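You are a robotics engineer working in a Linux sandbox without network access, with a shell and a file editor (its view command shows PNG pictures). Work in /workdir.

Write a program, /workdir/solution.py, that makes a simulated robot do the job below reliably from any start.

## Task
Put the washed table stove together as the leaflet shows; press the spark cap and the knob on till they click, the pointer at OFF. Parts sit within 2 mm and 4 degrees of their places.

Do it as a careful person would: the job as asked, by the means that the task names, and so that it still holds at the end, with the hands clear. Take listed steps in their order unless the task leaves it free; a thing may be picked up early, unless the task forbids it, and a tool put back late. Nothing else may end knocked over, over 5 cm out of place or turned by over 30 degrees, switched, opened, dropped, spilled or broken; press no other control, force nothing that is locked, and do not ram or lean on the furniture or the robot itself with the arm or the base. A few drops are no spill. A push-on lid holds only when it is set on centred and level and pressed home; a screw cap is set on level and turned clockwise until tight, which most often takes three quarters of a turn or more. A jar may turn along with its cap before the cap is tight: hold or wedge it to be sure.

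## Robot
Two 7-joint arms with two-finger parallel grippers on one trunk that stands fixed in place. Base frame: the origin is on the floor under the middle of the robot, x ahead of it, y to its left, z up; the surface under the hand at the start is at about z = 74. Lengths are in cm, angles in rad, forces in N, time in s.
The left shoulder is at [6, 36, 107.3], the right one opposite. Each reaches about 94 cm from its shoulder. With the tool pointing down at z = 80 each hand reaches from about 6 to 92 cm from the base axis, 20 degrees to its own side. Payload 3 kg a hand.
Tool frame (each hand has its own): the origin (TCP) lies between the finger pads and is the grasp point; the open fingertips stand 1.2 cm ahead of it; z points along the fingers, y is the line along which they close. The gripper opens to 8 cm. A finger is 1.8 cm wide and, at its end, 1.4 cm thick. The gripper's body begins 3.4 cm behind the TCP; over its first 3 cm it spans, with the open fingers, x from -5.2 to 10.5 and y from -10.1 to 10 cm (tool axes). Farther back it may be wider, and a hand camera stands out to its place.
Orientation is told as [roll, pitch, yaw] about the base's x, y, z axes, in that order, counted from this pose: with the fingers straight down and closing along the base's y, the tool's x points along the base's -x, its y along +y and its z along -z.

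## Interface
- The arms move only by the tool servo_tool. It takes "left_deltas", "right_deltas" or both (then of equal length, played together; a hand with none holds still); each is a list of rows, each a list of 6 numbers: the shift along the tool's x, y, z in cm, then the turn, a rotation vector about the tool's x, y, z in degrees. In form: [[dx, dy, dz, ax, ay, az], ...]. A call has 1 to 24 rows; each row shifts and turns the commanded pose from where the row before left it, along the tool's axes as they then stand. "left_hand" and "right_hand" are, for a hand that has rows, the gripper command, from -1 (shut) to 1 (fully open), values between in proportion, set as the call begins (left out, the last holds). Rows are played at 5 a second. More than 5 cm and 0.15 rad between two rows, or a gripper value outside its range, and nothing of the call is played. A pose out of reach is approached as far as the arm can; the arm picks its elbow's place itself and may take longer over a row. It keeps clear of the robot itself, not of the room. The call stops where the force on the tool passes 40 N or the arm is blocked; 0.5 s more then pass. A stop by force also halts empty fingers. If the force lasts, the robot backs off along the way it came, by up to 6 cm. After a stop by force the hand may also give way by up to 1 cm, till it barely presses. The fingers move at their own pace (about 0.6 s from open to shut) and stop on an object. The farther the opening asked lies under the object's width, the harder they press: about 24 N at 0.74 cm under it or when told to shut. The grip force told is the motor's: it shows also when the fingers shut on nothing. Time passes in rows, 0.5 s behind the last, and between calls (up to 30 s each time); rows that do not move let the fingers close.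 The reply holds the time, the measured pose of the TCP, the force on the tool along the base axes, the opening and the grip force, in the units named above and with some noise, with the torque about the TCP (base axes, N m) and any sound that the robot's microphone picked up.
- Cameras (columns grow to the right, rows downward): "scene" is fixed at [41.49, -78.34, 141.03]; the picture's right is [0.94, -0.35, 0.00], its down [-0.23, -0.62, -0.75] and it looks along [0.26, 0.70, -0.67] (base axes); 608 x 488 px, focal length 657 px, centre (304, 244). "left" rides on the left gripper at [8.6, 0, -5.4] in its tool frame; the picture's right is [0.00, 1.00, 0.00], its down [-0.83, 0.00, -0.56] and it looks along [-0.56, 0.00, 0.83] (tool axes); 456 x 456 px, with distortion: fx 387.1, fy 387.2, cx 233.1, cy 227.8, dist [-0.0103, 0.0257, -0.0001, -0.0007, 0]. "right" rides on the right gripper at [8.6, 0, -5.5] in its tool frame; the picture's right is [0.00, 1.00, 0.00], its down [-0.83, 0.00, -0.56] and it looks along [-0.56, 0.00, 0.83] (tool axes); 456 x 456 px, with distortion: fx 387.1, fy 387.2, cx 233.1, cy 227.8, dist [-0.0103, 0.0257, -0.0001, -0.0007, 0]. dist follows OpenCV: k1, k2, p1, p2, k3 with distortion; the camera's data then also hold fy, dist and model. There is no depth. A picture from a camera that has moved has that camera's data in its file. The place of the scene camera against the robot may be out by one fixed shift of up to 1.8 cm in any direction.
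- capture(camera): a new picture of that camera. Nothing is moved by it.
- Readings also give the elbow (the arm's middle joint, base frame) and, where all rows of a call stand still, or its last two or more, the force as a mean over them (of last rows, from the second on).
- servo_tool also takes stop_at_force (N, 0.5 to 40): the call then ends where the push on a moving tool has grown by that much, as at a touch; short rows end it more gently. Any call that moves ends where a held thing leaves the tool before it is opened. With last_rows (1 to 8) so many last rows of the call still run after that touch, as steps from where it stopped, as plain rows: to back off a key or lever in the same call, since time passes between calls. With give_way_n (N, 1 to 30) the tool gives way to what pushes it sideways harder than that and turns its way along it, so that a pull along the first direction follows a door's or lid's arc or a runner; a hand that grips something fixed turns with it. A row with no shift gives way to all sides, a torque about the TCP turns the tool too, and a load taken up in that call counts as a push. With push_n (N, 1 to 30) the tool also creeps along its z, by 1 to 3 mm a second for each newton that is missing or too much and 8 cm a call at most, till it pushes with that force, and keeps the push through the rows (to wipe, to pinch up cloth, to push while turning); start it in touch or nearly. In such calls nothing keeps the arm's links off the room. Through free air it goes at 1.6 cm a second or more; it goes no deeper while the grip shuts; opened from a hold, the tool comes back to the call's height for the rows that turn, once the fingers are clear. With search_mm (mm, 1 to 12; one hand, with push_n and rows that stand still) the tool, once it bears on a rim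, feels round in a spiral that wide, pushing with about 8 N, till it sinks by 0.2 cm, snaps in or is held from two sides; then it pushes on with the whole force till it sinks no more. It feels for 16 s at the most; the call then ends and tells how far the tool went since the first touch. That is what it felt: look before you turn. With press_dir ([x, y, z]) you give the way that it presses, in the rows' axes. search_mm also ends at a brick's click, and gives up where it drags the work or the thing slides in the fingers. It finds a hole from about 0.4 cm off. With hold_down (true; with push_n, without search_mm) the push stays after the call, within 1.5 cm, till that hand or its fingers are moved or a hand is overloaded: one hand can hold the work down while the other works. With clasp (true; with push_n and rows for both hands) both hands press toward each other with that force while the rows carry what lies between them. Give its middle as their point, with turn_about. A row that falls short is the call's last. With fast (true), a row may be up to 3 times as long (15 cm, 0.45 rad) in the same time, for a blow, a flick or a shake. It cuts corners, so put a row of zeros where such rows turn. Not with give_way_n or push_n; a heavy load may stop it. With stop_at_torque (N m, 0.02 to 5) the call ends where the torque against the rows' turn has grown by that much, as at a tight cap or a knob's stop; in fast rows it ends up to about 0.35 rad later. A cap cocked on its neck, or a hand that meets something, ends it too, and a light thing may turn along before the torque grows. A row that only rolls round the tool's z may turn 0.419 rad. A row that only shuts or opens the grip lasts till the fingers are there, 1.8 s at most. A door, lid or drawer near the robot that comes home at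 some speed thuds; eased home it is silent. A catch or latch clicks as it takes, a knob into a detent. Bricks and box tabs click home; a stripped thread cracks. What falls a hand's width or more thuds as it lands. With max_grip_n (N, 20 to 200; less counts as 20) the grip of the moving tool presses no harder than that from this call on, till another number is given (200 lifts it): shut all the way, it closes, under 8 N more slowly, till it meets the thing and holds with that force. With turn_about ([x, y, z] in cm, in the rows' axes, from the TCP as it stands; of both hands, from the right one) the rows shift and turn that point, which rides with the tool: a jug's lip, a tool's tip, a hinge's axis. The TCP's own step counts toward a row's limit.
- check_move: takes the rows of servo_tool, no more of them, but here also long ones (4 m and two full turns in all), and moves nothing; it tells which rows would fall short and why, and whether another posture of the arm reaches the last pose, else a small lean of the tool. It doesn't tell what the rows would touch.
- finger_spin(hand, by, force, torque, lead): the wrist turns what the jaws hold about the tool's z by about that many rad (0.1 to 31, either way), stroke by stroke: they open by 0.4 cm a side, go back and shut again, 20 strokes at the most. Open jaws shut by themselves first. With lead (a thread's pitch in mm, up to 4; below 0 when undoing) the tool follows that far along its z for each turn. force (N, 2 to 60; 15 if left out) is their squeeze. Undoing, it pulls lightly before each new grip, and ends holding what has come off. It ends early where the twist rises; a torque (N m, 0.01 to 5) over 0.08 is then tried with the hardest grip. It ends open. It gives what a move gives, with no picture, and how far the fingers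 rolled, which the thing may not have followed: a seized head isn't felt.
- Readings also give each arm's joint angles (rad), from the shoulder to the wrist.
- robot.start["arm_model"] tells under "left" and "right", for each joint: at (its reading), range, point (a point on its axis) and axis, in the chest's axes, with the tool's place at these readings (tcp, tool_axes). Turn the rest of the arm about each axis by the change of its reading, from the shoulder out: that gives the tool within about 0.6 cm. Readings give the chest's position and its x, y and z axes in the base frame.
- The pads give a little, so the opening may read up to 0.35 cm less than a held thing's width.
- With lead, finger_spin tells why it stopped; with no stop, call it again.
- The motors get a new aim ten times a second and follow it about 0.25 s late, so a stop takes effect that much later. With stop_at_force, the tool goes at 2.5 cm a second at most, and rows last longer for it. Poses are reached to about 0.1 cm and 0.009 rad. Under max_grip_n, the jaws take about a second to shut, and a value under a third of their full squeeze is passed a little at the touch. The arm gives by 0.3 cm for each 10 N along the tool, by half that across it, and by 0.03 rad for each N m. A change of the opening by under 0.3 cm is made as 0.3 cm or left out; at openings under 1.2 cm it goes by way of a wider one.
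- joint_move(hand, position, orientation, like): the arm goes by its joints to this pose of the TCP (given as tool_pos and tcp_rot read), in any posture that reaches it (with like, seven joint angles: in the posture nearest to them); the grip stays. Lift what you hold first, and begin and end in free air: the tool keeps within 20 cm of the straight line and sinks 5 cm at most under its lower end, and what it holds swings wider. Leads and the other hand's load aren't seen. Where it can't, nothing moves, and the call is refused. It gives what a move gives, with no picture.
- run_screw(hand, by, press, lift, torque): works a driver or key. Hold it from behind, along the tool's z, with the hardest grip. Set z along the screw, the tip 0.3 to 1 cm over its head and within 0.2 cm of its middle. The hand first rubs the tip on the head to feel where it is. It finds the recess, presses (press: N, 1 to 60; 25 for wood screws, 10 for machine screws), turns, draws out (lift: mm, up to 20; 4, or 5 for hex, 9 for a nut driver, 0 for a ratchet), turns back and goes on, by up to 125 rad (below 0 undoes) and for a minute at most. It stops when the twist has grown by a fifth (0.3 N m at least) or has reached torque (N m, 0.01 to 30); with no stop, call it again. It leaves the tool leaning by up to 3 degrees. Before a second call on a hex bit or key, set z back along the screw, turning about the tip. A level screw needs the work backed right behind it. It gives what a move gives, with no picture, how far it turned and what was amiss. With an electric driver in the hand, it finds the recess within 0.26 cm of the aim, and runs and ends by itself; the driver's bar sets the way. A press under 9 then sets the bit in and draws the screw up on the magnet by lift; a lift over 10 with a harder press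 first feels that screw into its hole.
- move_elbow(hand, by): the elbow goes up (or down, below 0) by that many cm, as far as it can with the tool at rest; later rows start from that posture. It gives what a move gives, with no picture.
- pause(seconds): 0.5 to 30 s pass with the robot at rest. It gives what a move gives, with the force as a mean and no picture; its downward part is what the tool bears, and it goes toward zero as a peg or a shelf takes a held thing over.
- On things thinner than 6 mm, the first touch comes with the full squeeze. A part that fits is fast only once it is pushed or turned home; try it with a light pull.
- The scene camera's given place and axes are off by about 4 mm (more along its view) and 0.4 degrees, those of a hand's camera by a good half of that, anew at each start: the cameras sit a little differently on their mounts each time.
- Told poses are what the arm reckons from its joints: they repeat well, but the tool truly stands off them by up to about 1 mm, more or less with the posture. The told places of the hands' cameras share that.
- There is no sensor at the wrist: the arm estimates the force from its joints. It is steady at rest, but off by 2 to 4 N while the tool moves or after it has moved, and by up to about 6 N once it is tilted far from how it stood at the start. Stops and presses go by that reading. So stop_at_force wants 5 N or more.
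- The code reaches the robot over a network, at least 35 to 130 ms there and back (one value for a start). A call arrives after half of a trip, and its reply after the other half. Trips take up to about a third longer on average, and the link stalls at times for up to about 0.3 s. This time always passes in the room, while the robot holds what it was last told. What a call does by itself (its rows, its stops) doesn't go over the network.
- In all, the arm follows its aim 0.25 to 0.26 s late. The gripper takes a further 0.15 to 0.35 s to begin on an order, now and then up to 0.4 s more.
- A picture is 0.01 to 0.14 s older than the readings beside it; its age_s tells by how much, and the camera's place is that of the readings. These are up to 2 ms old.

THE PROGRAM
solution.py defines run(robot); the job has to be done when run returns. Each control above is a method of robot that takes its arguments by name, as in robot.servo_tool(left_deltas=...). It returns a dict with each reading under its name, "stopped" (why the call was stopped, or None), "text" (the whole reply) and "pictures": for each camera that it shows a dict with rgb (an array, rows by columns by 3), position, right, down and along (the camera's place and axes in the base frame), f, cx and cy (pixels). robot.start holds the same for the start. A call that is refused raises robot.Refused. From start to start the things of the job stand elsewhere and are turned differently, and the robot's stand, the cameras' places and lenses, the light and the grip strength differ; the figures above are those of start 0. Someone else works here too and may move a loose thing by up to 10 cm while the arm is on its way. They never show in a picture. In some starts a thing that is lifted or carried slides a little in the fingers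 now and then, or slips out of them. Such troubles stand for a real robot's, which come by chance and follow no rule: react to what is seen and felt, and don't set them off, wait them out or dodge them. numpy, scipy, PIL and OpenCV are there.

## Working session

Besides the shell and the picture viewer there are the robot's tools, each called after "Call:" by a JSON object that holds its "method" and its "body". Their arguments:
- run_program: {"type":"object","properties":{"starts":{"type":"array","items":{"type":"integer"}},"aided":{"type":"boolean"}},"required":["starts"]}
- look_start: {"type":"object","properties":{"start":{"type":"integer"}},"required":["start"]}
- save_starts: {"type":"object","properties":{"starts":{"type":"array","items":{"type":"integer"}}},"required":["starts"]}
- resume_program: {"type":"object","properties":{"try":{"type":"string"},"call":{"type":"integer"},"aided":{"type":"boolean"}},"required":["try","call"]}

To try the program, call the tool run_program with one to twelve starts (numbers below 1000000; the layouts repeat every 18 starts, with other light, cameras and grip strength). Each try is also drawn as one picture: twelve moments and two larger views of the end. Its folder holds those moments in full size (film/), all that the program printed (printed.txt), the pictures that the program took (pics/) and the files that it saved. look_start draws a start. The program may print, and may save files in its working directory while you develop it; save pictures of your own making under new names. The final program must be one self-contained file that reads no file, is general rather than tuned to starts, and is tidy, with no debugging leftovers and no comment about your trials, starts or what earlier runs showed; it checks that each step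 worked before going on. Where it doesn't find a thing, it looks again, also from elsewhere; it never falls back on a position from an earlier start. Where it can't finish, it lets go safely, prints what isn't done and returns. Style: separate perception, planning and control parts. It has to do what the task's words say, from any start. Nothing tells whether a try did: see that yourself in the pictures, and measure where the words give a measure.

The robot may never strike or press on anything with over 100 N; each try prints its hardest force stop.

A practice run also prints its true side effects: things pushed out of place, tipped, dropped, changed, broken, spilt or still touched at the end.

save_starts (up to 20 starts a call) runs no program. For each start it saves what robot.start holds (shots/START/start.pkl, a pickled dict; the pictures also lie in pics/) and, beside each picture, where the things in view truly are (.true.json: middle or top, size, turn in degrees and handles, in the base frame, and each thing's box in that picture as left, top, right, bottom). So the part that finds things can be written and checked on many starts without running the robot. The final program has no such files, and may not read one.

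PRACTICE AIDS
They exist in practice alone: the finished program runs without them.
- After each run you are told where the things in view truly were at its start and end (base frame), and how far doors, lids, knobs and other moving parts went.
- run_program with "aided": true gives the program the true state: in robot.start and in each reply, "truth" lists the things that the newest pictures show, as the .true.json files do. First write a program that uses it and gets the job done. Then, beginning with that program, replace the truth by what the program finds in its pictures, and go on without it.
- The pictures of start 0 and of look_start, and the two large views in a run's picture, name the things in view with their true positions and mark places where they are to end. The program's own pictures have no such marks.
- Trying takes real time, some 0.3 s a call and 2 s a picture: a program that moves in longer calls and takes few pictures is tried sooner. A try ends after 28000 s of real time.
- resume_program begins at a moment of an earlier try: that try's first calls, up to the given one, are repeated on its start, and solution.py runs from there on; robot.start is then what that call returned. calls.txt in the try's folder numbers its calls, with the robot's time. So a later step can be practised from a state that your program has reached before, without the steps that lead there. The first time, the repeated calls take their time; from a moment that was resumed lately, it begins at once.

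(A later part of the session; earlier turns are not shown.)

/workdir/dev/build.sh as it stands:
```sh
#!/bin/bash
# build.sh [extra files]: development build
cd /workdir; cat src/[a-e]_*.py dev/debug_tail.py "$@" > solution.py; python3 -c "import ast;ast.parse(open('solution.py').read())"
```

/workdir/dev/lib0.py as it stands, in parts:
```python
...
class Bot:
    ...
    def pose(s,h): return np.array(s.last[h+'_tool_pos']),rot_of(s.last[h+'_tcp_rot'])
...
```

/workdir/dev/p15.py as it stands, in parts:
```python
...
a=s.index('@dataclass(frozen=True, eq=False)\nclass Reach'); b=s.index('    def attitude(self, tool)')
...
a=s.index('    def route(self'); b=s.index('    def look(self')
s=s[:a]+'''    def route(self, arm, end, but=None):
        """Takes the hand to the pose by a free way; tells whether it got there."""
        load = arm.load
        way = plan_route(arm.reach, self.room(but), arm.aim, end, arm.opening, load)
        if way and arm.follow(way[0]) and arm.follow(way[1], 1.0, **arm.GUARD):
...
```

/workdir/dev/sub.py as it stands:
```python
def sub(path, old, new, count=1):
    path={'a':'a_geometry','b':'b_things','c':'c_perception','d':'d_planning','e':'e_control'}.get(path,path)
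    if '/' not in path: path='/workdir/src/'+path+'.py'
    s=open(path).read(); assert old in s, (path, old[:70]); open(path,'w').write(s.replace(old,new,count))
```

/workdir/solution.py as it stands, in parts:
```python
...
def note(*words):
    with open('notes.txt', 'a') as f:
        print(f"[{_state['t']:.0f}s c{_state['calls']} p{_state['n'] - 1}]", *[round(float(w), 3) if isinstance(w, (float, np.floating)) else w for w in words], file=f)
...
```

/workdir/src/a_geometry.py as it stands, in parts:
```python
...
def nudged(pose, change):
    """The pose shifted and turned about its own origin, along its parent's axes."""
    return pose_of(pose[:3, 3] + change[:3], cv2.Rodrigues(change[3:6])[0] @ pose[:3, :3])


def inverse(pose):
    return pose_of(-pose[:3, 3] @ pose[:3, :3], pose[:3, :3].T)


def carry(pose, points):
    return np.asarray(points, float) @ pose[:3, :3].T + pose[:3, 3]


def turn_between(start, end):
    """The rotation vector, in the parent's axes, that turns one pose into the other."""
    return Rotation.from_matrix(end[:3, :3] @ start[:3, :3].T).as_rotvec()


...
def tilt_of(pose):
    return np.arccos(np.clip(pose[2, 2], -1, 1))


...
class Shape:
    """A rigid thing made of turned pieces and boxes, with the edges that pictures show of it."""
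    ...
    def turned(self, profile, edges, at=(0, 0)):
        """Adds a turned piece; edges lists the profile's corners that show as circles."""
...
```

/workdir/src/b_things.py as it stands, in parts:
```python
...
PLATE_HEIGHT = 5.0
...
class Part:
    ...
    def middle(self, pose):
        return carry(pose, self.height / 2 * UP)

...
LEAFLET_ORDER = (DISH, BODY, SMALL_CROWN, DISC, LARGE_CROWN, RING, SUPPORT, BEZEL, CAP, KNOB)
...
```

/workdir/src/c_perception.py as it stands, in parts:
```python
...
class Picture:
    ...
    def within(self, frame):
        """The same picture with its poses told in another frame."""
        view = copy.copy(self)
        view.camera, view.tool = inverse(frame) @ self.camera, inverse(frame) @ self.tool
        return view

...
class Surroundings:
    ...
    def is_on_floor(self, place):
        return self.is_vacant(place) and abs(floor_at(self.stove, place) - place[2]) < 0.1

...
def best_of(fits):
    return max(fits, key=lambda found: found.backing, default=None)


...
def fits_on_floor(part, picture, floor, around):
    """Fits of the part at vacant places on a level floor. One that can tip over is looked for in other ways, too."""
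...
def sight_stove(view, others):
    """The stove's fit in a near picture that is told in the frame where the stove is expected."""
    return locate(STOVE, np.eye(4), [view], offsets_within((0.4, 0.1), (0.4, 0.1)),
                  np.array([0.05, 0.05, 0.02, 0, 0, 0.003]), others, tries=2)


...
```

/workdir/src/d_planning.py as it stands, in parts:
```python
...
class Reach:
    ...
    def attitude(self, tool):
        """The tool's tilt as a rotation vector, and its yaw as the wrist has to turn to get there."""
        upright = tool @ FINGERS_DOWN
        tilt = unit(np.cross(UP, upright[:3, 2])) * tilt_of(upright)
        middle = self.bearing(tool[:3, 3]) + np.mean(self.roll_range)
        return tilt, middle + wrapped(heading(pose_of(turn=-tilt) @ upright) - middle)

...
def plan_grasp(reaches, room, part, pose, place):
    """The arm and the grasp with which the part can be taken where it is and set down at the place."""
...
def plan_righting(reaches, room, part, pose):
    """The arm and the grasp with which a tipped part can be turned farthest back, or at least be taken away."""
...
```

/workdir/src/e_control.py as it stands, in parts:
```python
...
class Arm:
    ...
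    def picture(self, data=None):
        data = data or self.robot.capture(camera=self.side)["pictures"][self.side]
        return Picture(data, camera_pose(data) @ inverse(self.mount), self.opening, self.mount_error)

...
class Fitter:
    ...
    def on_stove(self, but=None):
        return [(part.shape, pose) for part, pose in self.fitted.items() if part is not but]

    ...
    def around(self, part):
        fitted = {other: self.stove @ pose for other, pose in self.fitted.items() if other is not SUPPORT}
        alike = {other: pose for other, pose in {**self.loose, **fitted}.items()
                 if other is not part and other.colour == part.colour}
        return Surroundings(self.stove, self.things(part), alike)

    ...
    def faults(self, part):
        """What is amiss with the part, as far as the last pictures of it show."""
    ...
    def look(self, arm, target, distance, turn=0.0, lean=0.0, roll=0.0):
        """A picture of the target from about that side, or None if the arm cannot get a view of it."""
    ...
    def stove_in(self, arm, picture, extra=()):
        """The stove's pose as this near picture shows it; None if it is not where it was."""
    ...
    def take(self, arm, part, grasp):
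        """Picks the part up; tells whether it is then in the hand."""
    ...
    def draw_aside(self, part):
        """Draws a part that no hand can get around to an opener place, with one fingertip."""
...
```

View /workdir/dev/leaf.png

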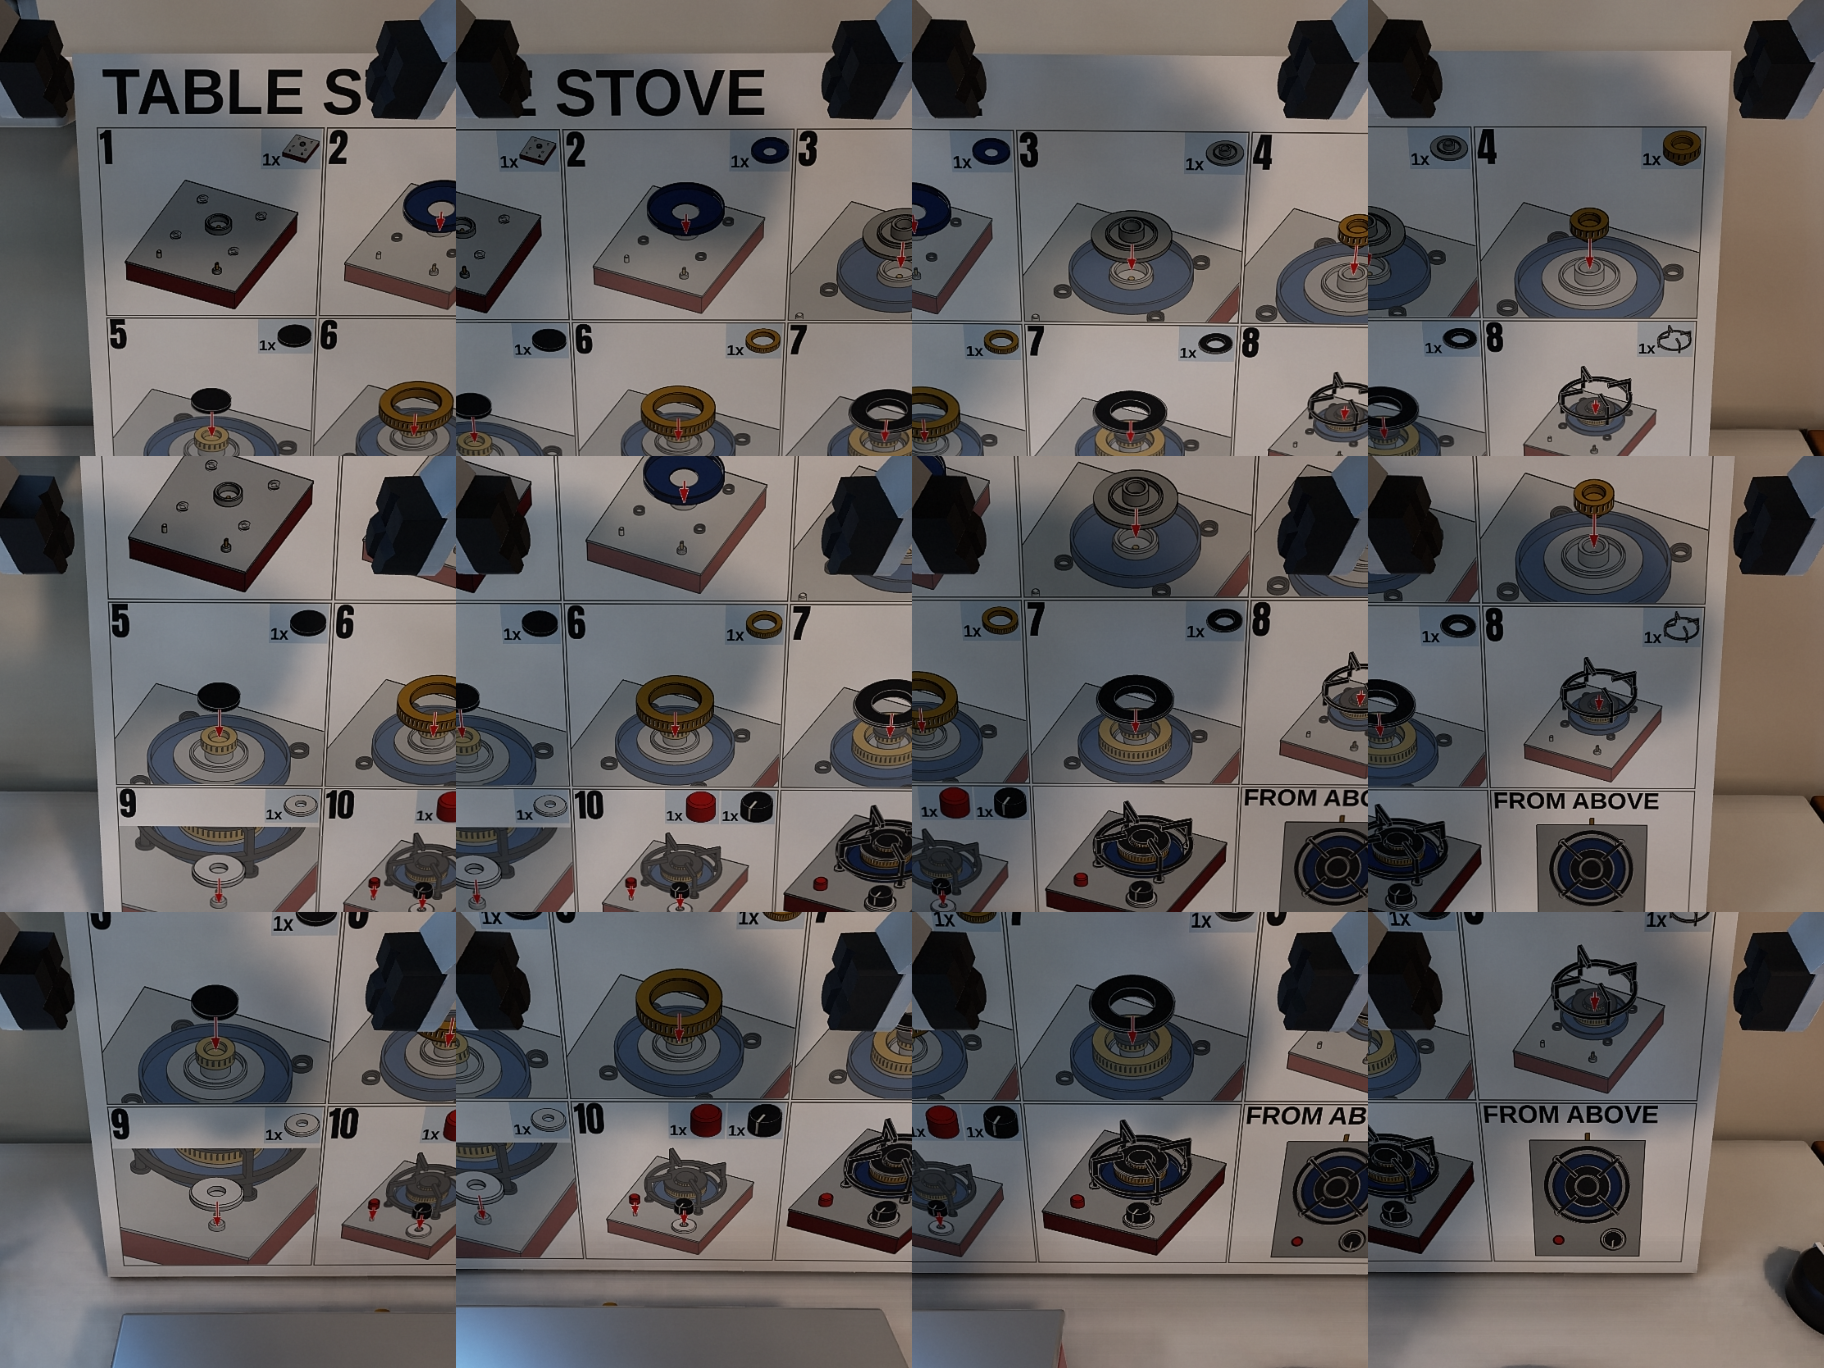

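```bash
cd /workdir && cat > dev/final.py <<'E'
"""src -> solution.py without the development notes"""
import ast,glob,re,sys
text=''.join(open(f).read() for f in sorted(glob.glob('/workdir/src/[a-e]_*.py')))
def is_note(n):
    if isinstance(n,ast.Expr) and isinstance(n.value,ast.Call) and getattr(n.value.func,'id','')=='note': return True
    return isinstance(n,ast.For) and all(is_note(b) for b in n.body)
drop=set()
for n in ast.walk(ast.parse(text)):
    if is_note(n): drop|=set(range(n.lineno,n.end_lineno+1))
out=''.join(l for i,l in enumerate(text.splitlines(True),1) if i not in drop)
tree=ast.parse(out)
assert 'note(' not in out
for i,l in enumerate(out.splitlines(),1):
    if len(l)>120: print('long',i,len(l),l.strip()[:110])
names={}
for n in ast.walk(tree):
    if isinstance(n,(ast.FunctionDef,ast.ClassDef)): names[n.name]=n.lineno
    if isinstance(n,ast.Name) and isinstance(n.ctx,ast.Store): names[n.id]=n.lineno
    if isinstance(n,ast.Attribute) and isinstance(n.ctx,ast.Store): names[n.attr]=n.lineno
used={n.id for n in ast.walk(tree) if isinstance(n,ast.Name) and isinstance(n.ctx,ast.Load)}|{n.attr for n in ast.walk(tree) if isinstance(n,ast.Attribute) and isinstance(n.ctx,ast.Load)}
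print('unused',[k for k in names if k not in used and not k.startswith('_') and k!='run'])
for f in ast.walk(tree):
    if isinstance(f,ast.FunctionDef):
        loads={n.id for n in ast.walk(f) if isinstance(n,ast.Name) and isinstance(n.ctx,ast.Load)}
        stores={n.id for n in ast.walk(f) if isinstance(n,ast.Name) and isinstance(n.ctx,ast.Store)}|{a.arg for a in f.args.args}
        idle=stores-loads-{'_','self'}
        if idle: print('idle in',f.name,idle)
open(sys.argv[1] if len(sys.argv)>1 else '/workdir/solution.py','w').write(out); print(len(out.splitlines()),'lines')
E
python3 dev/final.py /tmp/final.py
```

```text
long 252 122 return Shape().turned([(0, 1.2), (0.36, 1.2), (0.36, 0), (2.01, 0), (1.95, 1.94), (1.79, 2.15), (0, 2.15)], [2
long 1414 124 return nudged(self.aim, share * np.concatenate([target[:3, 3] - self.pose[:3, 3], turn_between(self.pose, targ
long 1544 122 if (cramped or arm.cramped) and arm.pose[0, 3] < self.leaflet[0, 3] - 20 and arm.pose[2, 3] > self.floor + 24:
long 1595 121 wide += [self.look(arm, carry(self.stove, (x, side * y, -PLATE_HEIGHT)), 42) for x, y in ((9, 20), (-7, 26))]
long 1647 121 self.loose.update({part: pose for part, pose in found.items() if self.around(part).is_on_floor(pose[:3, 3])})
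long 1662 127 found = sight_stove(picture.within(stove), self.on_stove() + [(shape, inverse(stove) @ pose) for shape, pose i
long 1837 126 choice = plan_righting(self.reaches, room, part, pose) if tipped else plan_grasp(self.reaches, room, part, pos
long 1938 121 undone = [f"{part.name} ({', '.join(sorted(fitter.faults(part)))})" for part in LEAFLET_ORDER if fitter.faults
unused []
1939 lines
```

```bash
cd /workdir && cat > dev/p17.py <<'E'
import sys; sys.path.insert(0,'/workdir/dev')
from sub import sub
sub('b','''    return Shape().turned([(0, 1.2), (0.36, 1.2), (0.36, 0), (2.01, 0), (1.95, 1.94), (1.79, 2.15), (0, 2.15)], [2, 3, 5])
''','''    profile = [(0, 1.2), (0.36, 1.2), (0.36, 0), (2.01, 0), (1.95, 1.94), (1.79, 2.15), (0, 2.15)]
    return Shape().turned(profile, [2, 3, 5])
''')
sub('e','''        return nudged(self.aim, share * np.concatenate([target[:3, 3] - self.pose[:3, 3], turn_between(self.pose, target)]))
''','''        miss = np.concatenate([target[:3, 3] - self.pose[:3, 3], turn_between(self.pose, target)])
        return nudged(self.aim, share * miss)
''')
sub('e','''            if (cramped or arm.cramped) and arm.pose[0, 3] < self.leaflet[0, 3] - 20 and arm.pose[2, 3] > self.floor + 24:
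''','''            in_free_air = arm.pose[0, 3] < self.leaflet[0, 3] - 20 and arm.pose[2, 3] > self.floor + 24
            if in_free_air and (cramped or arm.cramped):
''')
sub('e','''            wide += [self.look(arm, carry(self.stove, (x, side * y, -PLATE_HEIGHT)), 42) for x, y in ((9, 20), (-7, 26))]
''','''            for x, y in ((9, 20), (-7, 26)):
                wide.append(self.look(arm, carry(self.stove, (x, side * y, -PLATE_HEIGHT)), 42))
''')
sub('e','''        self.last_seen = carry(self.stove, (-19, 3, 0))
''','''        self.last_seen = carry(self.stove, (-19, 3, 0))  # the strip that the wide views leave out
''')
sub('e','''            self.loose.update({part: pose for part, pose in found.items() if self.around(part).is_on_floor(pose[:3, 3])})
            for part in found: note("spotted", part.name, part.middle(found[part]), part in self.loose)
            for part in [part for part in self.missing if part not in standing]:
                found = best_of(fits_on_floor(part, picture, floor, self.around(part)))
                if found and found.backing > 0.55:
                    self.loose[part] = found.pose
                    note("spotted", part.name, part.middle(found.pose), tilt_of(found.pose), found.backing)
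''','''            for part, pose in found.items():
                if self.around(part).is_on_floor(pose[:3, 3]):
                    self.loose[part] = pose
                note("spotted", part.name, part.middle(pose), part in self.loose)
            for part in [part for part in self.missing if part not in standing]:
                lying = best_of(fits_on_floor(part, picture, floor, self.around(part)))
                if lying and lying.backing > 0.55:
                    self.loose[part] = lying.pose
                    note("spotted", part.name, part.middle(lying.pose), tilt_of(lying.pose), lying.backing)
''')
sub('e','''    def stove_in(self, arm, picture, extra=()):
        """The stove's pose as this near picture shows it; None if it is not where it was."""
        stove = self.stove @ arm.stove_error
        found = sight_stove(picture.within(stove), self.on_stove() + [(shape, inverse(stove) @ pose) for shape, pose in extra])
''','''    def stove_in(self, arm, picture, before):
        """The stove's pose as this near picture shows it behind those things; None if it is not where it was."""
        stove = self.stove @ arm.stove_error
        others = self.on_stove() + [(shape, inverse(stove) @ pose) for shape, pose in before]
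        found = sight_stove(picture.within(stove), others)
''')
sub('e','''        choice = plan_righting(self.reaches, room, part, pose) if tipped else plan_grasp(self.reaches, room, part, pose, seat)
        if choice is None:
            self.draw_aside(part)
            return
        arm = self.arms[choice[0]]
        note("plan", part.name, arm.side, arm.reach.attitude(pose @ choice[1]))
        if not self.take(arm, part, choice[1]):
            return
''','''        if tipped:
            choice = plan_righting(self.reaches, room, part, pose)
        else:
            choice = plan_grasp(self.reaches, room, part, pose, seat)
        if choice is None:
            self.draw_aside(part)
            return
        side, grasp = choice
        arm = self.arms[side]
        note("plan", part.name, arm.side, arm.reach.attitude(pose @ grasp))
        if not self.take(arm, part, grasp):
            return
''')
sub('e','''    undone = [f"{part.name} ({', '.join(sorted(fitter.faults(part)))})" for part in LEAFLET_ORDER if fitter.faults(part)]
''','''    faults = {part.name: ", ".join(sorted(fitter.faults(part))) for part in LEAFLET_ORDER}
    undone = [f"{name} ({fault})" for name, fault in faults.items() if fault]
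''')
E
python3 dev/p17.py && python3 dev/final.py /tmp/final.py && bash dev/build.sh && cp -r src src_bak17
```

```text
unused []
1951 lines
```

Call:
{"method": "run_program", "body": {"starts": [212,213,214,215,216,217,218,219,220,221,222,223], "aided": true}}

```text
start 212: the program ran to its end; ended at 769 s after 498 calls; force stops 0; side effects: none; picture: runs/034_start212/film.png
truly, at the start (base frame, cm): blue spill dish middle [71.1, -16.5, 74.7], turned -91.0 degrees; burner body middle [51.4, -10.6, 75.4], turned -87.0 degrees; small brass crown middle [54.7, 27.4, 75.0], turned -88.0 degrees; small flame disc middle [66.3, 23.5, 74.6], turned -101.0 degrees; large brass crown middle [51.1, -23.7, 74.7], turned 110.0 degrees; black flame ring middle [58.7, 36.7, 74.5], turned -155.0 degrees; pan support middle [81.0, 31.8, 77.0], turned 80.0 degrees; chrome bezel middle [56.5, -34.9, 74.3], turned -118.0 degrees; stove knob middle [60.4, -25.4, 75.1], turned 178.0 degrees; red spark cap middle [57.9, 22.3, 74.8], turned -26.0 degrees; table stove middle [63.5, 6.0, 77.5], turned -90.0 degrees; stove leaflet middle [86.3, -2.1, 88.7], turned -92.0 degrees; steel katori bowl middle [42.8, -48.5, 75.4], turned 90.0 degrees; press handle middle [54.8, 54.3, 74.8], turned -180.0 degrees
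truly, at the end (base frame, cm): blue spill dish middle [66.0, 6.0, 79.7], turned -90.0 degrees; burner body middle [66.0, 5.9, 80.5], turned -122.0 degrees; small brass crown middle [65.9, 5.9, 82.0], turned -32.0 degrees; small flame disc middle [65.8, 5.8, 83.0], turned -2.0 degrees; large brass crown middle [65.9, 5.8, 81.4], turned 121.0 degrees; black flame ring middle [65.2, 29.2, 74.5], turned -156.0 degrees; pan support middle [81.0, 31.8, 77.0], turned 80.0 degrees; chrome bezel middle [56.5, -34.9, 74.3], turned -118.0 degrees; stove knob middle [60.4, -25.4, 75.1], turned 178.0 degrees; red spark cap middle [57.9, 22.3, 74.8], turned -26.0 degrees; steel katori bowl middle [42.8, -48.5, 75.4], turned 90.0 degrees; table stove middle [63.5, 6.0, 77.5], turned -90.0 degrees; steel katori bowl middle [42.8, -59.5, 75.4], turned 90.0 degrees; coconut cham-cham middle [56.8, -52.2, 75.5], turned -180.0 degrees; sweets plate middle [56.8, -55.0, 74.8], turned 90.0 degrees; coconut cham-cham middle [56.8, -57.7, 75.5], turned -180.0 degrees
Stopped: the flame ring does not go home
Not done: flame disc (off centre); flame ring (off centre, perched); pan support (not fitted); bezel (not fitted); spark cap (not fitted); knob (not fitted)

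start 213: the program ran to its end; ended at 559 s after 295 calls; force stops 0; side effects: none; picture: runs/034_start213/film.png
truly, at the start (base frame, cm): blue spill dish middle [69.1, -23.5, 74.7], turned -87.0 degrees; burner body middle [51.7, -21.4, 75.4], turned -94.0 degrees; small brass crown middle [62.1, 17.9, 75.0], turned -87.0 degrees; small flame disc middle [52.9, 12.9, 74.6], turned -135.0 degrees; large brass crown middle [54.4, -39.2, 74.7], turned -142.0 degrees; black flame ring middle [58.1, 30.3, 74.5], turned 76.0 degrees; pan support middle [77.6, 22.6, 77.0], turned -146.0 degrees; chrome bezel middle [67.2, -36.3, 74.3], turned 168.0 degrees; stove knob middle [75.2, -39.7, 75.1], turned 25.0 degrees; red spark cap middle [55.9, 21.7, 74.8], turned -90.0 degrees; table stove middle [63.5, -4.0, 77.5], turned -90.0 degrees; stove leaflet middle [86.4, -12.0, 88.7], turned -90.0 degrees
truly, at the end (base frame, cm): blue spill dish middle [66.0, -4.0, 79.7], turned -88.0 degrees; burner body middle [66.1, -4.0, 80.5], turned -94.0 degrees; small brass crown middle [66.0, -4.1, 82.0], turned -116.0 degrees; small flame disc middle [66.0, -4.1, 83.0], turned -89.0 degrees; large brass crown middle [66.0, -4.0, 81.4], turned -125.0 degrees; black flame ring middle [66.0, -4.1, 82.1], turned 44.0 degrees; pan support middle [66.0, -3.9, 82.0], turned 180.0 degrees; chrome bezel middle [54.2, -9.2, 79.3], turned -148.0 degrees; stove knob middle [54.2, -9.2, 80.9], turned -90.0 degrees; red spark cap middle [54.0, 1.8, 80.1], turned -135.0 degrees; steel noodle bowl middle [41.8, 45.3, 75.4], turned -90.0 degrees; steel barrel middle [39.8, 54.8, 76.6], turned -90.0 degrees; table stove middle [63.5, -4.0, 77.5], turned -90.0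 degrees; press handle middle [54.8, 44.3, 74.8], turned -180.0 degrees; red yoke middle [55.9, 56.8, 74.9], turned -90.0 degrees; stove leaflet middle [86.4, -12.0, 88.7], turned -90.0 degrees
The stove is put together.

start 214: the program ran to its end; ended at 605 s after 321 calls; force stops 0; side effects: none; picture: runs/034_start214/film.png
truly, at the start (base frame, cm): blue spill dish middle [67.3, -16.9, 74.7], turned -92.0 degrees; burner body middle [52.0, -12.2, 75.4], turned -166.0 degrees; small brass crown middle [71.1, 21.0, 75.0], turned -60.0 degrees; small flame disc middle [52.9, 24.4, 74.6], turned 25.0 degrees; large brass crown middle [52.5, -26.7, 74.7], turned 78.0 degrees; black flame ring middle [48.1, 37.8, 74.5], turned -13.0 degrees; pan support middle [76.8, 36.5, 77.0], turned -140.0 degrees; chrome bezel middle [70.0, -33.0, 74.3], turned -28.0 degrees; stove knob middle [86.1, -29.0, 75.1], turned -95.0 degrees; red spark cap middle [46.7, 10.8, 74.8], turned -50.0 degrees; table stove middle [63.5, 6.0, 77.5], turned -90.0 degrees; coconut cham-cham middle [56.8, -52.2, 75.5], turned -180.0 degrees; sweets plate middle [56.8, -55.0, 74.8], turned 90.0 degrees
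truly, at the end (base frame, cm): blue spill dish middle [65.9, 6.0, 79.7], turned -92.0 degrees; burner body middle [66.0, 6.1, 80.5], turned -166.0 degrees; small brass crown middle [66.0, 6.0, 82.0], turned 0.0 degrees; small flame disc middle [66.0, 6.0, 83.0], turned 55.0 degrees; large brass crown middle [66.0, 6.0, 81.4], turned 79.0 degrees; black flame ring middle [66.0, 6.1, 82.1], turned -29.0 degrees; pan support middle [66.0, 6.0, 82.0], turned 180.0 degrees; chrome bezel middle [54.2, 0.9, 79.3], turned 2.0 degrees; stove knob middle [54.2, 0.8, 80.9], turned -91.0 degrees; red spark cap middle [54.0, 11.8, 80.1], turned -96.0 degrees; steel katori bowl middle [42.8, -48.5, 75.4], turned 90.0 degrees; table stove middle [63.5, 6.0, 77.5], turned -90.0 degrees; steel katori bowl middle [42.8, -59.5, 75.4], turned 90.0 degrees; coconut cham-cham middle [56.8, -52.2, 75.5], turned -180.0 degrees; sweets plate middle [56.8, -55.0, 74.8], turned 90.0 degrees; coconut cham-cham middle [56.8, -57.7, 75.5], turned -180.0 degrees
The stove is put together.

start 215: the program ran to its end; ended at 548 s after 292 calls; force stops 0; side effects: none; picture: runs/034_start215/film.png
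truly, at the start (base frame, cm): blue spill dish middle [73.5, -10.6, 74.7], turned -89.0 degrees; burner body middle [57.5, -6.4, 75.4], turned -82.0 degrees; small brass crown middle [70.0, 26.3, 75.0], turned 116.0 degrees; small flame disc middle [54.1, 33.1, 74.6], turned -142.0 degrees; large brass crown middle [54.8, -20.0, 74.7], turned 145.0 degrees; black flame ring middle [67.9, 42.7, 74.5], turned -25.0 degrees; pan support middle [85.9, 35.6, 77.0], turned 3.0 degrees; chrome bezel middle [67.4, -22.9, 74.3], turned 102.0 degrees; stove knob middle [83.6, -25.1, 75.1], turned 176.0 degrees; red spark cap middle [64.0, 28.1, 74.8], turned -146.0 degrees; table stove middle [68.5, 11.0, 77.5], turned -90.0 degrees; coconut cham-cham middle [61.8, -47.2, 75.5], turned -180.0 degrees; steel katori bowl middle [47.8, -43.5, 75.4], turned 90.0 degrees; sweets plate middle [61.8, -50.0, 74.8], turned 90.0 degrees; dough roll middle [36.3, 60.3, 76.4], turned -90.0 degrees; dough saucer middle [36.3, 60.3, 74.6], turned 90.0 degrees
truly, at the end (base frame, cm): blue spill dish middle [71.0, 11.0, 79.7], turned -74.0 degrees; burner body middle [71.0, 11.1, 80.5], turned -53.0 degrees; small brass crown middle [71.1, 11.0, 82.0], turned -157.0 degrees; small flame disc middle [71.0, 11.0, 83.0], turned -127.0 degrees; large brass crown middle [71.0, 11.0, 81.4], turned 128.0 degrees; black flame ring middle [71.0, 11.0, 82.1], turned -20.0 degrees; pan support middle [71.0, 10.9, 82.0], turned 0.0 degrees; chrome bezel middle [59.1, 5.8, 79.3], turned 132.0 degrees; stove knob middle [59.2, 5.8, 80.9], turned -90.0 degrees; red spark cap middle [59.0, 16.8, 80.1], turned -101.0 degrees; steel katori bowl middle [47.8, -43.5, 75.4], turned 90.0 degrees; table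 stove middle [68.5, 11.0, 77.5], turned -90.0 degrees; steel katori bowl middle [47.8, -54.5, 75.4], turned 90.0 degrees; coconut cham-cham middle [61.8, -47.2, 75.5], turned -180.0 degrees; coconut cham-cham middle [61.8, -52.7, 75.5], turned -180.0 degrees; sweets plate middle [61.8, -50.0, 74.8], turned 90.0 degrees
The stove is put together.

start 216: the program ran to its end; ended at 593 s after 324 calls; force stops 0; side effects: none; picture: runs/034_start216/film.png
truly, at the start (base frame, cm): blue spill dish middle [73.1, -25.1, 74.7], turned -96.0 degrees; burner body middle [57.6, -26.2, 75.4], turned -134.0 degrees; small brass crown middle [66.2, 13.8, 75.0], turned -85.0 degrees; small flame disc middle [60.0, 11.3, 74.6], turned 5.0 degrees; large brass crown middle [60.5, -39.5, 74.7], turned 108.0 degrees; black flame ring middle [58.9, 28.3, 74.5], turned -32.0 degrees; pan support middle [80.3, 24.2, 77.0], turned 87.0 degrees; chrome bezel middle [77.0, -38.7, 74.3], turned -82.0 degrees; stove knob middle [83.7, -39.4, 75.1], turned 99.0 degrees; red spark cap middle [52.5, 1.2, 74.8], turned 92.0 degrees; table stove middle [68.5, -4.0, 77.5], turned -90.0 degrees; stove leaflet middle [91.4, -12.0, 88.7], turned -90.0 degrees; press handle middle [59.8, 44.3, 74.8], turned -180.0 degrees
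truly, at the end (base frame, cm): blue spill dish middle [71.0, -4.0, 79.7], turned -95.0 degrees; burner body middle [71.0, -4.0, 80.5], turned -132.0 degrees; small brass crown middle [71.0, -3.9, 82.0], turned 20.0 degrees; small flame disc middle [71.0, -4.0, 83.0], turned 66.0 degrees; large brass crown middle [71.1, -3.9, 81.4], turned 139.0 degrees; black flame ring middle [71.0, -3.9, 82.1], turned -32.0 degrees; pan support middle [71.0, -4.0, 82.0], turned 90.0 degrees; chrome bezel middle [59.2, -9.2, 79.3], turned -52.0 degrees; stove knob middle [59.2, -9.2, 80.9], turned -90.0 degrees; red spark cap middle [59.0, 1.8, 80.1], turned 47.0 degrees; dough roll middle [36.3, 45.3, 76.4], turned -90.0 degrees; dough saucer middle [36.3, 45.3, 74.6], turned 90.0 degrees; steel noodle bowl middle [46.8, 45.3, 75.4], turned -90.0 degrees; wooden piston middle [35.8, 54.8, 75.6], turned -90.0 degrees; table stove middle [68.5, -4.0, 77.5], turned -90.0 degrees; stove leaflet middle [91.4, -12.0, 88.7], turned -90.0 degrees
The stove is put together.

start 217: the program ran to its end; ended at 584 s after 309 calls; force stops 0; side effects: none; picture: runs/034_start217/film.png
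truly, at the start (base frame, cm): blue spill dish middle [65.4, -9.4, 74.7], turned -96.0 degrees; burner body middle [46.2, -7.7, 75.4], turned -87.0 degrees; small brass crown middle [45.1, 25.3, 75.0], turned -92.0 degrees; small flame disc middle [59.5, 47.1, 74.6], turned 96.0 degrees; large brass crown middle [47.5, -27.9, 74.7], turned -67.0 degrees; black flame ring middle [50.6, 36.5, 74.5], turned -34.0 degrees; pan support middle [73.9, 36.3, 77.0], turned 9.0 degrees; chrome bezel middle [48.2, -18.1, 74.3], turned 88.0 degrees; stove knob middle [67.9, -22.8, 75.1], turned 119.0 degrees; red spark cap middle [51.4, 25.4, 74.8], turned -157.0 degrees; stove leaflet middle [81.9, 0.5, 88.7], turned -90.0 degrees; table stove middle [58.5, 11.0, 77.5], turned -90.0 degrees; press handle middle [49.8, 59.3, 74.8], turned -180.0 degrees
truly, at the end (base frame, cm): blue spill dish middle [61.0, 11.1, 79.7], turned -96.0 degrees; burner body middle [61.0, 11.0, 80.5], turned -27.0 degrees; small brass crown middle [61.0, 11.0, 82.0], turned -16.0 degrees; small flame disc middle [61.1, 11.0, 83.0], turned 81.0 degrees; large brass crown middle [61.1, 11.0, 81.4], turned -67.0 degrees; black flame ring middle [61.1, 11.0, 82.1], turned -51.0 degrees; pan support middle [61.0, 11.1, 82.0], turned 0.0 degrees; chrome bezel middle [49.2, 5.9, 79.3], turned 118.0 degrees; stove knob middle [49.2, 5.8, 80.9], turned -90.0 degrees; red spark cap middle [49.0, 16.8, 80.1], turned -113.0 degrees; steel katori bowl middle [37.8, -43.5, 75.4], turned 90.0 degrees; steel katori bowl middle [37.8, -54.5, 75.4], turned 90.0 degrees; table stove middle [58.5, 11.0, 77.5], turned -90.0 degrees; coconut cham-cham middle [51.8, -47.2, 75.5], turned -180.0 degrees; coconut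 cham-cham middle [51.8, -52.7, 75.5], turned -180.0 degrees; sweets plate middle [51.8, -50.0, 74.8], turned 90.0 degrees
The stove is put together.

start 218: the program ran to its end; ended at 654 s after 384 calls; force stops 0; side effects: none; picture: runs/034_start218/film.png
truly, at the start (base frame, cm): blue spill dish middle [68.8, -24.5, 74.7], turned -95.0 degrees; burner body middle [52.8, -24.6, 75.4], turned -177.0 degrees; small brass crown middle [63.7, 11.3, 75.0], turned 64.0 degrees; small flame disc middle [52.8, 12.2, 74.6], turned -124.0 degrees; large brass crown middle [54.8, -38.6, 74.7], turned 96.0 degrees; black flame ring middle [50.2, 28.3, 74.5], turned -130.0 degrees; pan support middle [68.9, 28.8, 77.0], turned -20.0 degrees; chrome bezel middle [81.4, -40.7, 74.3], turned 92.0 degrees; stove knob middle [73.0, -36.2, 75.1], turned 12.0 degrees; red spark cap middle [46.4, 4.4, 74.8], turned -104.0 degrees; table stove middle [63.5, -4.0, 77.5], turned -90.0 degrees; press handle middle [54.8, 44.3, 74.8], turned -180.0 degrees; stove leaflet middle [85.5, -12.0, 88.7], turned -88.0 degrees; steel katori bowl middle [42.8, -58.5, 75.4], turned 90.0 degrees
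truly, at the end (base frame, cm): blue spill dish middle [66.0, -4.0, 79.7], turned -96.0 degrees; burner body middle [65.9, -4.0, 80.5], turned -178.0 degrees; small brass crown middle [65.9, -4.0, 82.0], turned 125.0 degrees; small flame disc middle [66.0, -4.0, 83.0], turned -93.0 degrees; large brass crown middle [66.0, -4.1, 81.4], turned 68.0 degrees; black flame ring middle [66.0, -4.1, 82.1], turned 165.0 degrees; pan support middle [66.0, -3.9, 82.0], turned -90.0 degrees; chrome bezel middle [54.2, -9.1, 79.3], turned 77.0 degrees; stove knob middle [54.2, -9.2, 80.9], turned -90.0 degrees; red spark cap middle [54.0, 1.8, 80.1], turned -141.0 degrees; dough roll middle [31.3, 45.3, 76.4], turned -90.0 degrees; steel noodle bowl middle [41.8, 45.3, 75.4], turned -90.0 degrees; steel barrel middle [39.8, 54.8, 76.6], turned -90.0 degrees; dough saucer middle [31.3, 45.3, 74.6], turned 90.0 degrees; wooden piston middle [30.8, 54.8, 75.6], turned -90.0 degrees; table stove middle [63.5, -4.0, 77.5], turned -90.0 degrees
The stove is put together.

start 219: the program ran to its end; ended at 603 s after 327 calls; force stops 0; side effects: none; picture: runs/034_start219/film.png
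truly, at the start (base frame, cm): blue spill dish middle [74.3, -15.5, 74.7], turned -87.0 degrees; burner body middle [57.2, -12.7, 75.4], turned -87.0 degrees; small brass crown middle [70.1, 23.6, 75.0], turned 74.0 degrees; small flame disc middle [57.6, 21.7, 74.6], turned -76.0 degrees; large brass crown middle [55.4, -23.2, 74.7], turned -88.0 degrees; black flame ring middle [66.8, 37.2, 74.5], turned 8.0 degrees; pan support middle [86.4, 32.2, 77.0], turned -166.0 degrees; chrome bezel middle [82.3, -29.1, 74.3], turned -29.0 degrees; stove knob middle [67.1, -32.4, 75.1], turned 159.0 degrees; red spark cap middle [63.0, 24.5, 74.8], turned -99.0 degrees; table stove middle [68.5, 6.0, 77.5], turned -90.0 degrees; steel katori bowl middle [47.8, -48.5, 75.4], turned 90.0 degrees; coconut cham-cham middle [61.8, -52.2, 75.5], turned -180.0 degrees; steel noodle bowl middle [46.8, 55.3, 75.4], turned -90.0 degrees; press handle middle [59.8, 54.3, 74.8], turned -180.0 degrees; dough roll middle [36.3, 55.3, 76.4], turned -90.0 degrees
truly, at the end (base frame, cm): blue spill dish middle [71.0, 6.1, 79.7], turned -86.0 degrees; burner body middle [71.0, 6.1, 80.5], turned -26.0 degrees; small brass crown middle [71.0, 6.0, 82.0], turned 153.0 degrees; small flame disc middle [71.1, 6.0, 83.0], turned -152.0 degrees; large brass crown middle [71.0, 6.1, 81.4], turned -57.0 degrees; black flame ring middle [71.0, 6.1, 82.1], turned -39.0 degrees; pan support middle [71.0, 6.1, 82.0], turned -180.0 degrees; chrome bezel middle [59.1, 0.8, 79.3], turned -14.0 degrees; stove knob middle [59.2, 0.8, 80.9], turned -90.0 degrees; red spark cap middle [59.0, 11.8, 80.1], turned -69.0 degrees; steel katori bowl middle [47.8, -48.5, 75.4], turned 90.0 degrees; table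 stove middle [68.5, 6.0, 77.5], turned -90.0 degrees; steel katori bowl middle [47.8, -59.5, 75.4], turned 90.0 degrees; coconut cham-cham middle [61.8, -52.2, 75.5], turned -180.0 degrees; sweets plate middle [61.8, -55.0, 74.8], turned 90.0 degrees; coconut cham-cham middle [61.8, -57.7, 75.5], turned -180.0 degrees
The stove is put together.

start 220: the program ran to its end; ended at 625 s after 328 calls; force stops 0; side effects: none; picture: runs/034_start220/film.png
truly, at the start (base frame, cm): blue spill dish middle [73.1, -19.9, 74.7], turned -90.0 degrees; burner body middle [57.1, -16.7, 75.4], turned 157.0 degrees; small brass crown middle [60.2, 37.0, 75.0], turned 60.0 degrees; small flame disc middle [58.8, 15.9, 74.6], turned -95.0 degrees; large brass crown middle [58.6, -32.1, 74.7], turned 151.0 degrees; black flame ring middle [56.5, 28.5, 74.5], turned 89.0 degrees; pan support middle [74.9, 23.4, 77.0], turned -90.0 degrees; chrome bezel middle [72.0, -39.6, 74.3], turned -84.0 degrees; stove knob middle [81.8, -32.7, 75.1], turned -34.0 degrees; red spark cap middle [76.3, 34.8, 74.8], turned -112.0 degrees; steel katori bowl middle [47.8, -53.5, 75.4], turned 90.0 degrees; coconut cham-cham middle [61.8, -57.3, 75.5], turned -180.0 degrees; table stove middle [68.5, 1.0, 77.5], turned -90.0 degrees; press handle middle [59.8, 49.3, 74.8], turned -180.0 degrees; steel noodle bowl middle [46.8, 50.3, 75.4], turned -90.0 degrees; sweets plate middle [61.8, -60.0, 74.8], turned 90.0 degrees
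truly, at the end (base frame, cm): blue spill dish middle [70.9, 1.0, 79.7], turned -90.0 degrees; burner body middle [71.0, 1.0, 80.5], turned 173.0 degrees; small brass crown middle [71.0, 1.0, 82.0], turned 47.0 degrees; small flame disc middle [71.0, 1.0, 83.0], turned -5.0 degrees; large brass crown middle [71.0, 1.0, 81.4], turned 173.0 degrees; black flame ring middle [71.1, 1.0, 82.1], turned 97.0 degrees; pan support middle [71.0, 1.0, 82.0], turned -89.0 degrees; chrome bezel middle [59.1, -4.2, 79.3], turned -54.0 degrees; stove knob middle [59.2, -4.2, 80.9], turned -90.0 degrees; red spark cap middle [59.0, 6.8, 80.1], turned -154.0 degrees; steel katori bowl middle [47.8, -53.5, 75.4], turned 90.0 degrees; table stove middle [68.5, 1.0, 77.5], turned -90.0 degrees; steel katori bowl middle [47.8, -64.5, 75.4], turned 90.0 degrees; coconut cham-cham middle [61.8, -57.3, 75.5], turned -180.0 degrees; sweets plate middle [61.8, -60.0, 74.8], turned 90.0 degrees; stove leaflet middle [91.8, -4.5, 88.7], turned -89.0 degrees
The stove is put together.

start 221: the program ran to its end; ended at 700 s after 369 calls; force stops 0; side effects: none; picture: runs/034_start221/film.png
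truly, at the start (base frame, cm): blue spill dish middle [62.7, -10.3, 74.7], turned -89.0 degrees; burner body middle [47.8, -10.9, 75.4], turned -17.0 degrees; small brass crown middle [52.1, 31.5, 75.0], turned 126.0 degrees; small flame disc middle [46.0, 31.4, 74.6], turned 101.0 degrees; large brass crown middle [47.5, -24.4, 74.7], turned -124.0 degrees; black flame ring middle [47.5, 41.9, 74.5], turned -173.0 degrees; pan support middle [70.3, 38.2, 77.0], turned -95.0 degrees; chrome bezel middle [58.7, -23.5, 74.3], turned -109.0 degrees; stove knob middle [71.4, -22.2, 75.1], turned -74.0 degrees; red spark cap middle [58.4, 43.4, 74.8], turned -33.0 degrees; stove leaflet middle [80.3, 4.7, 88.7], turned -88.0 degrees; table stove middle [58.5, 11.0, 77.5], turned -90.0 degrees; coconut cham-cham middle [51.8, -47.2, 75.5], turned -180.0 degrees
truly, at the end (base frame, cm): blue spill dish middle [60.9, 11.1, 79.7], turned -90.0 degrees; burner body middle [61.0, 11.0, 80.5], turned -30.0 degrees; small brass crown middle [61.1, 11.0, 82.0], turned 171.0 degrees; small flame disc middle [61.0, 11.1, 83.0], turned 116.0 degrees; large brass crown middle [61.0, 11.0, 81.4], turned -94.0 degrees; black flame ring middle [61.1, 11.1, 82.1], turned 172.0 degrees; pan support middle [60.9, 11.0, 82.0], turned 180.0 degrees; chrome bezel middle [49.2, 5.8, 79.3], turned -79.0 degrees; stove knob middle [49.2, 5.8, 80.9], turned -90.0 degrees; red spark cap middle [49.0, 16.8, 80.1], turned -19.0 degrees; steel katori bowl middle [37.8, -43.5, 75.4], turned 90.0 degrees; steel katori bowl middle [37.8, -54.5, 75.4], turned 90.0 degrees; table stove middle [58.5, 11.0, 77.5], turned -90.0 degrees; coconut cham-cham middle [51.8, -47.2, 75.5], turned -180.0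 degrees; coconut cham-cham middle [51.8, -52.7, 75.5], turned -180.0 degrees; sweets plate middle [51.8, -50.0, 74.8], turned 90.0 degrees
The stove is put together.

start 222: the program ran to its end; ended at 670 s after 357 calls; force stops 0; side effects: none; picture: runs/034_start222/film.png
truly, at the start (base frame, cm): blue spill dish middle [68.9, -20.8, 74.7], turned -97.0 degrees; burner body middle [54.6, -19.5, 75.4], turned -68.0 degrees; small brass crown middle [56.8, 18.5, 75.0], turned -86.0 degrees; small flame disc middle [50.2, 16.7, 74.6], turned -138.0 degrees; large brass crown middle [52.6, -32.6, 74.7], turned -69.0 degrees; black flame ring middle [54.6, 28.7, 74.5], turned -73.0 degrees; pan support middle [73.2, 26.7, 77.0], turned -14.0 degrees; chrome bezel middle [63.2, -39.5, 74.3], turned -144.0 degrees; stove knob middle [73.7, -35.3, 75.1], turned 82.0 degrees; red spark cap middle [46.6, 0.6, 74.8], turned 19.0 degrees; table stove middle [63.5, 1.0, 77.5], turned -90.0 degrees; stove leaflet middle [85.0, -10.3, 88.7], turned -89.0 degrees; steel katori bowl middle [42.8, -53.5, 75.4], turned 90.0 degrees; coconut cham-cham middle [56.8, -57.3, 75.5], turned -180.0 degrees
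truly, at the end (base frame, cm): blue spill dish middle [65.9, 1.0, 79.7], turned -97.0 degrees; burner body middle [66.0, 0.9, 80.5], turned -82.0 degrees; small brass crown middle [66.0, 0.9, 82.0], turned 19.0 degrees; small flame disc middle [66.0, 1.0, 83.0], turned -108.0 degrees; large brass crown middle [66.0, 1.0, 81.4], turned -40.0 degrees; black flame ring middle [65.9, 1.0, 82.1], turned -102.0 degrees; pan support middle [66.0, 1.0, 82.0], turned -90.0 degrees; chrome bezel middle [54.2, -4.1, 79.3], turned -170.0 degrees; stove knob middle [54.2, -4.2, 80.9], turned -90.0 degrees; red spark cap middle [54.0, 6.8, 80.1], turned -26.0 degrees; steel katori bowl middle [42.8, -53.5, 75.4], turned 90.0 degrees; table stove middle [63.5, 1.0, 77.5], turned -90.0 degrees; steel katori bowl middle [42.8, -64.5, 75.4], turned 90.0 degrees; coconut cham-cham middle [56.8, -57.3, 75.5], turned -180.0 degrees; sweets plate middle [56.8, -60.0, 74.8], turned 90.0 degrees; coconut cham-cham middle [56.8, -62.8, 75.5], turned -180.0 degrees
The stove is put together.

start 223: the program ran to its end; ended at 609 s after 310 calls; force stops 0; side effects: none; picture: runs/034_start223/film.png
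truly, at the start (base frame, cm): blue spill dish middle [74.8, -16.1, 74.7], turned -91.0 degrees; burner body middle [59.7, -15.2, 75.4], turned 81.0 degrees; small brass crown middle [65.7, 27.0, 75.0], turned -97.0 degrees; small flame disc middle [67.1, 42.5, 74.6], turned 117.0 degrees; large brass crown middle [57.5, -28.1, 74.7], turned 76.0 degrees; black flame ring middle [56.0, 30.6, 74.5], turned -167.0 degrees; pan support middle [83.4, 32.8, 77.0], turned 155.0 degrees; chrome bezel middle [67.8, -31.3, 74.3], turned 105.0 degrees; stove knob middle [81.7, -29.2, 75.1], turned 51.0 degrees; table stove middle [68.5, 6.0, 77.5], turned -90.0 degrees; steel katori bowl middle [47.8, -48.5, 75.4], turned 90.0 degrees; stove leaflet middle [90.3, -2.9, 88.7], turned -88.0 degrees; coconut cham-cham middle [61.8, -52.2, 75.5], turned -180.0 degrees
truly, at the end (base frame, cm): blue spill dish middle [71.0, 6.0, 79.7], turned -90.0 degrees; burner body middle [71.0, 6.0, 80.5], turned 111.0 degrees; small brass crown middle [71.1, 6.0, 82.0], turned -52.0 degrees; small flame disc middle [71.0, 6.0, 83.0], turned 121.0 degrees; large brass crown middle [71.0, 6.0, 81.4], turned 91.0 degrees; black flame ring middle [71.0, 6.0, 82.1], turned 180.0 degrees; pan support middle [71.0, 6.0, 82.0], turned 90.0 degrees; chrome bezel middle [59.2, 0.9, 79.3], turned 135.0 degrees; stove knob middle [59.2, 0.8, 80.9], turned -90.0 degrees; red spark cap middle [59.0, 11.8, 80.1], turned 108.0 degrees; steel katori bowl middle [47.8, -48.5, 75.4], turned 90.0 degrees; table stove middle [68.5, 6.0, 77.5], turned -90.0 degrees; steel katori bowl middle [47.8, -59.5, 75.4], turned 90.0 degrees; coconut cham-cham middle [61.8, -52.2, 75.5], turned -180.0 degrees; sweets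 plate middle [61.8, -55.0, 74.8], turned 90.0 degrees; coconut cham-cham middle [61.8, -57.7, 75.5], turned -180.0 degrees
The stove is put together.
```

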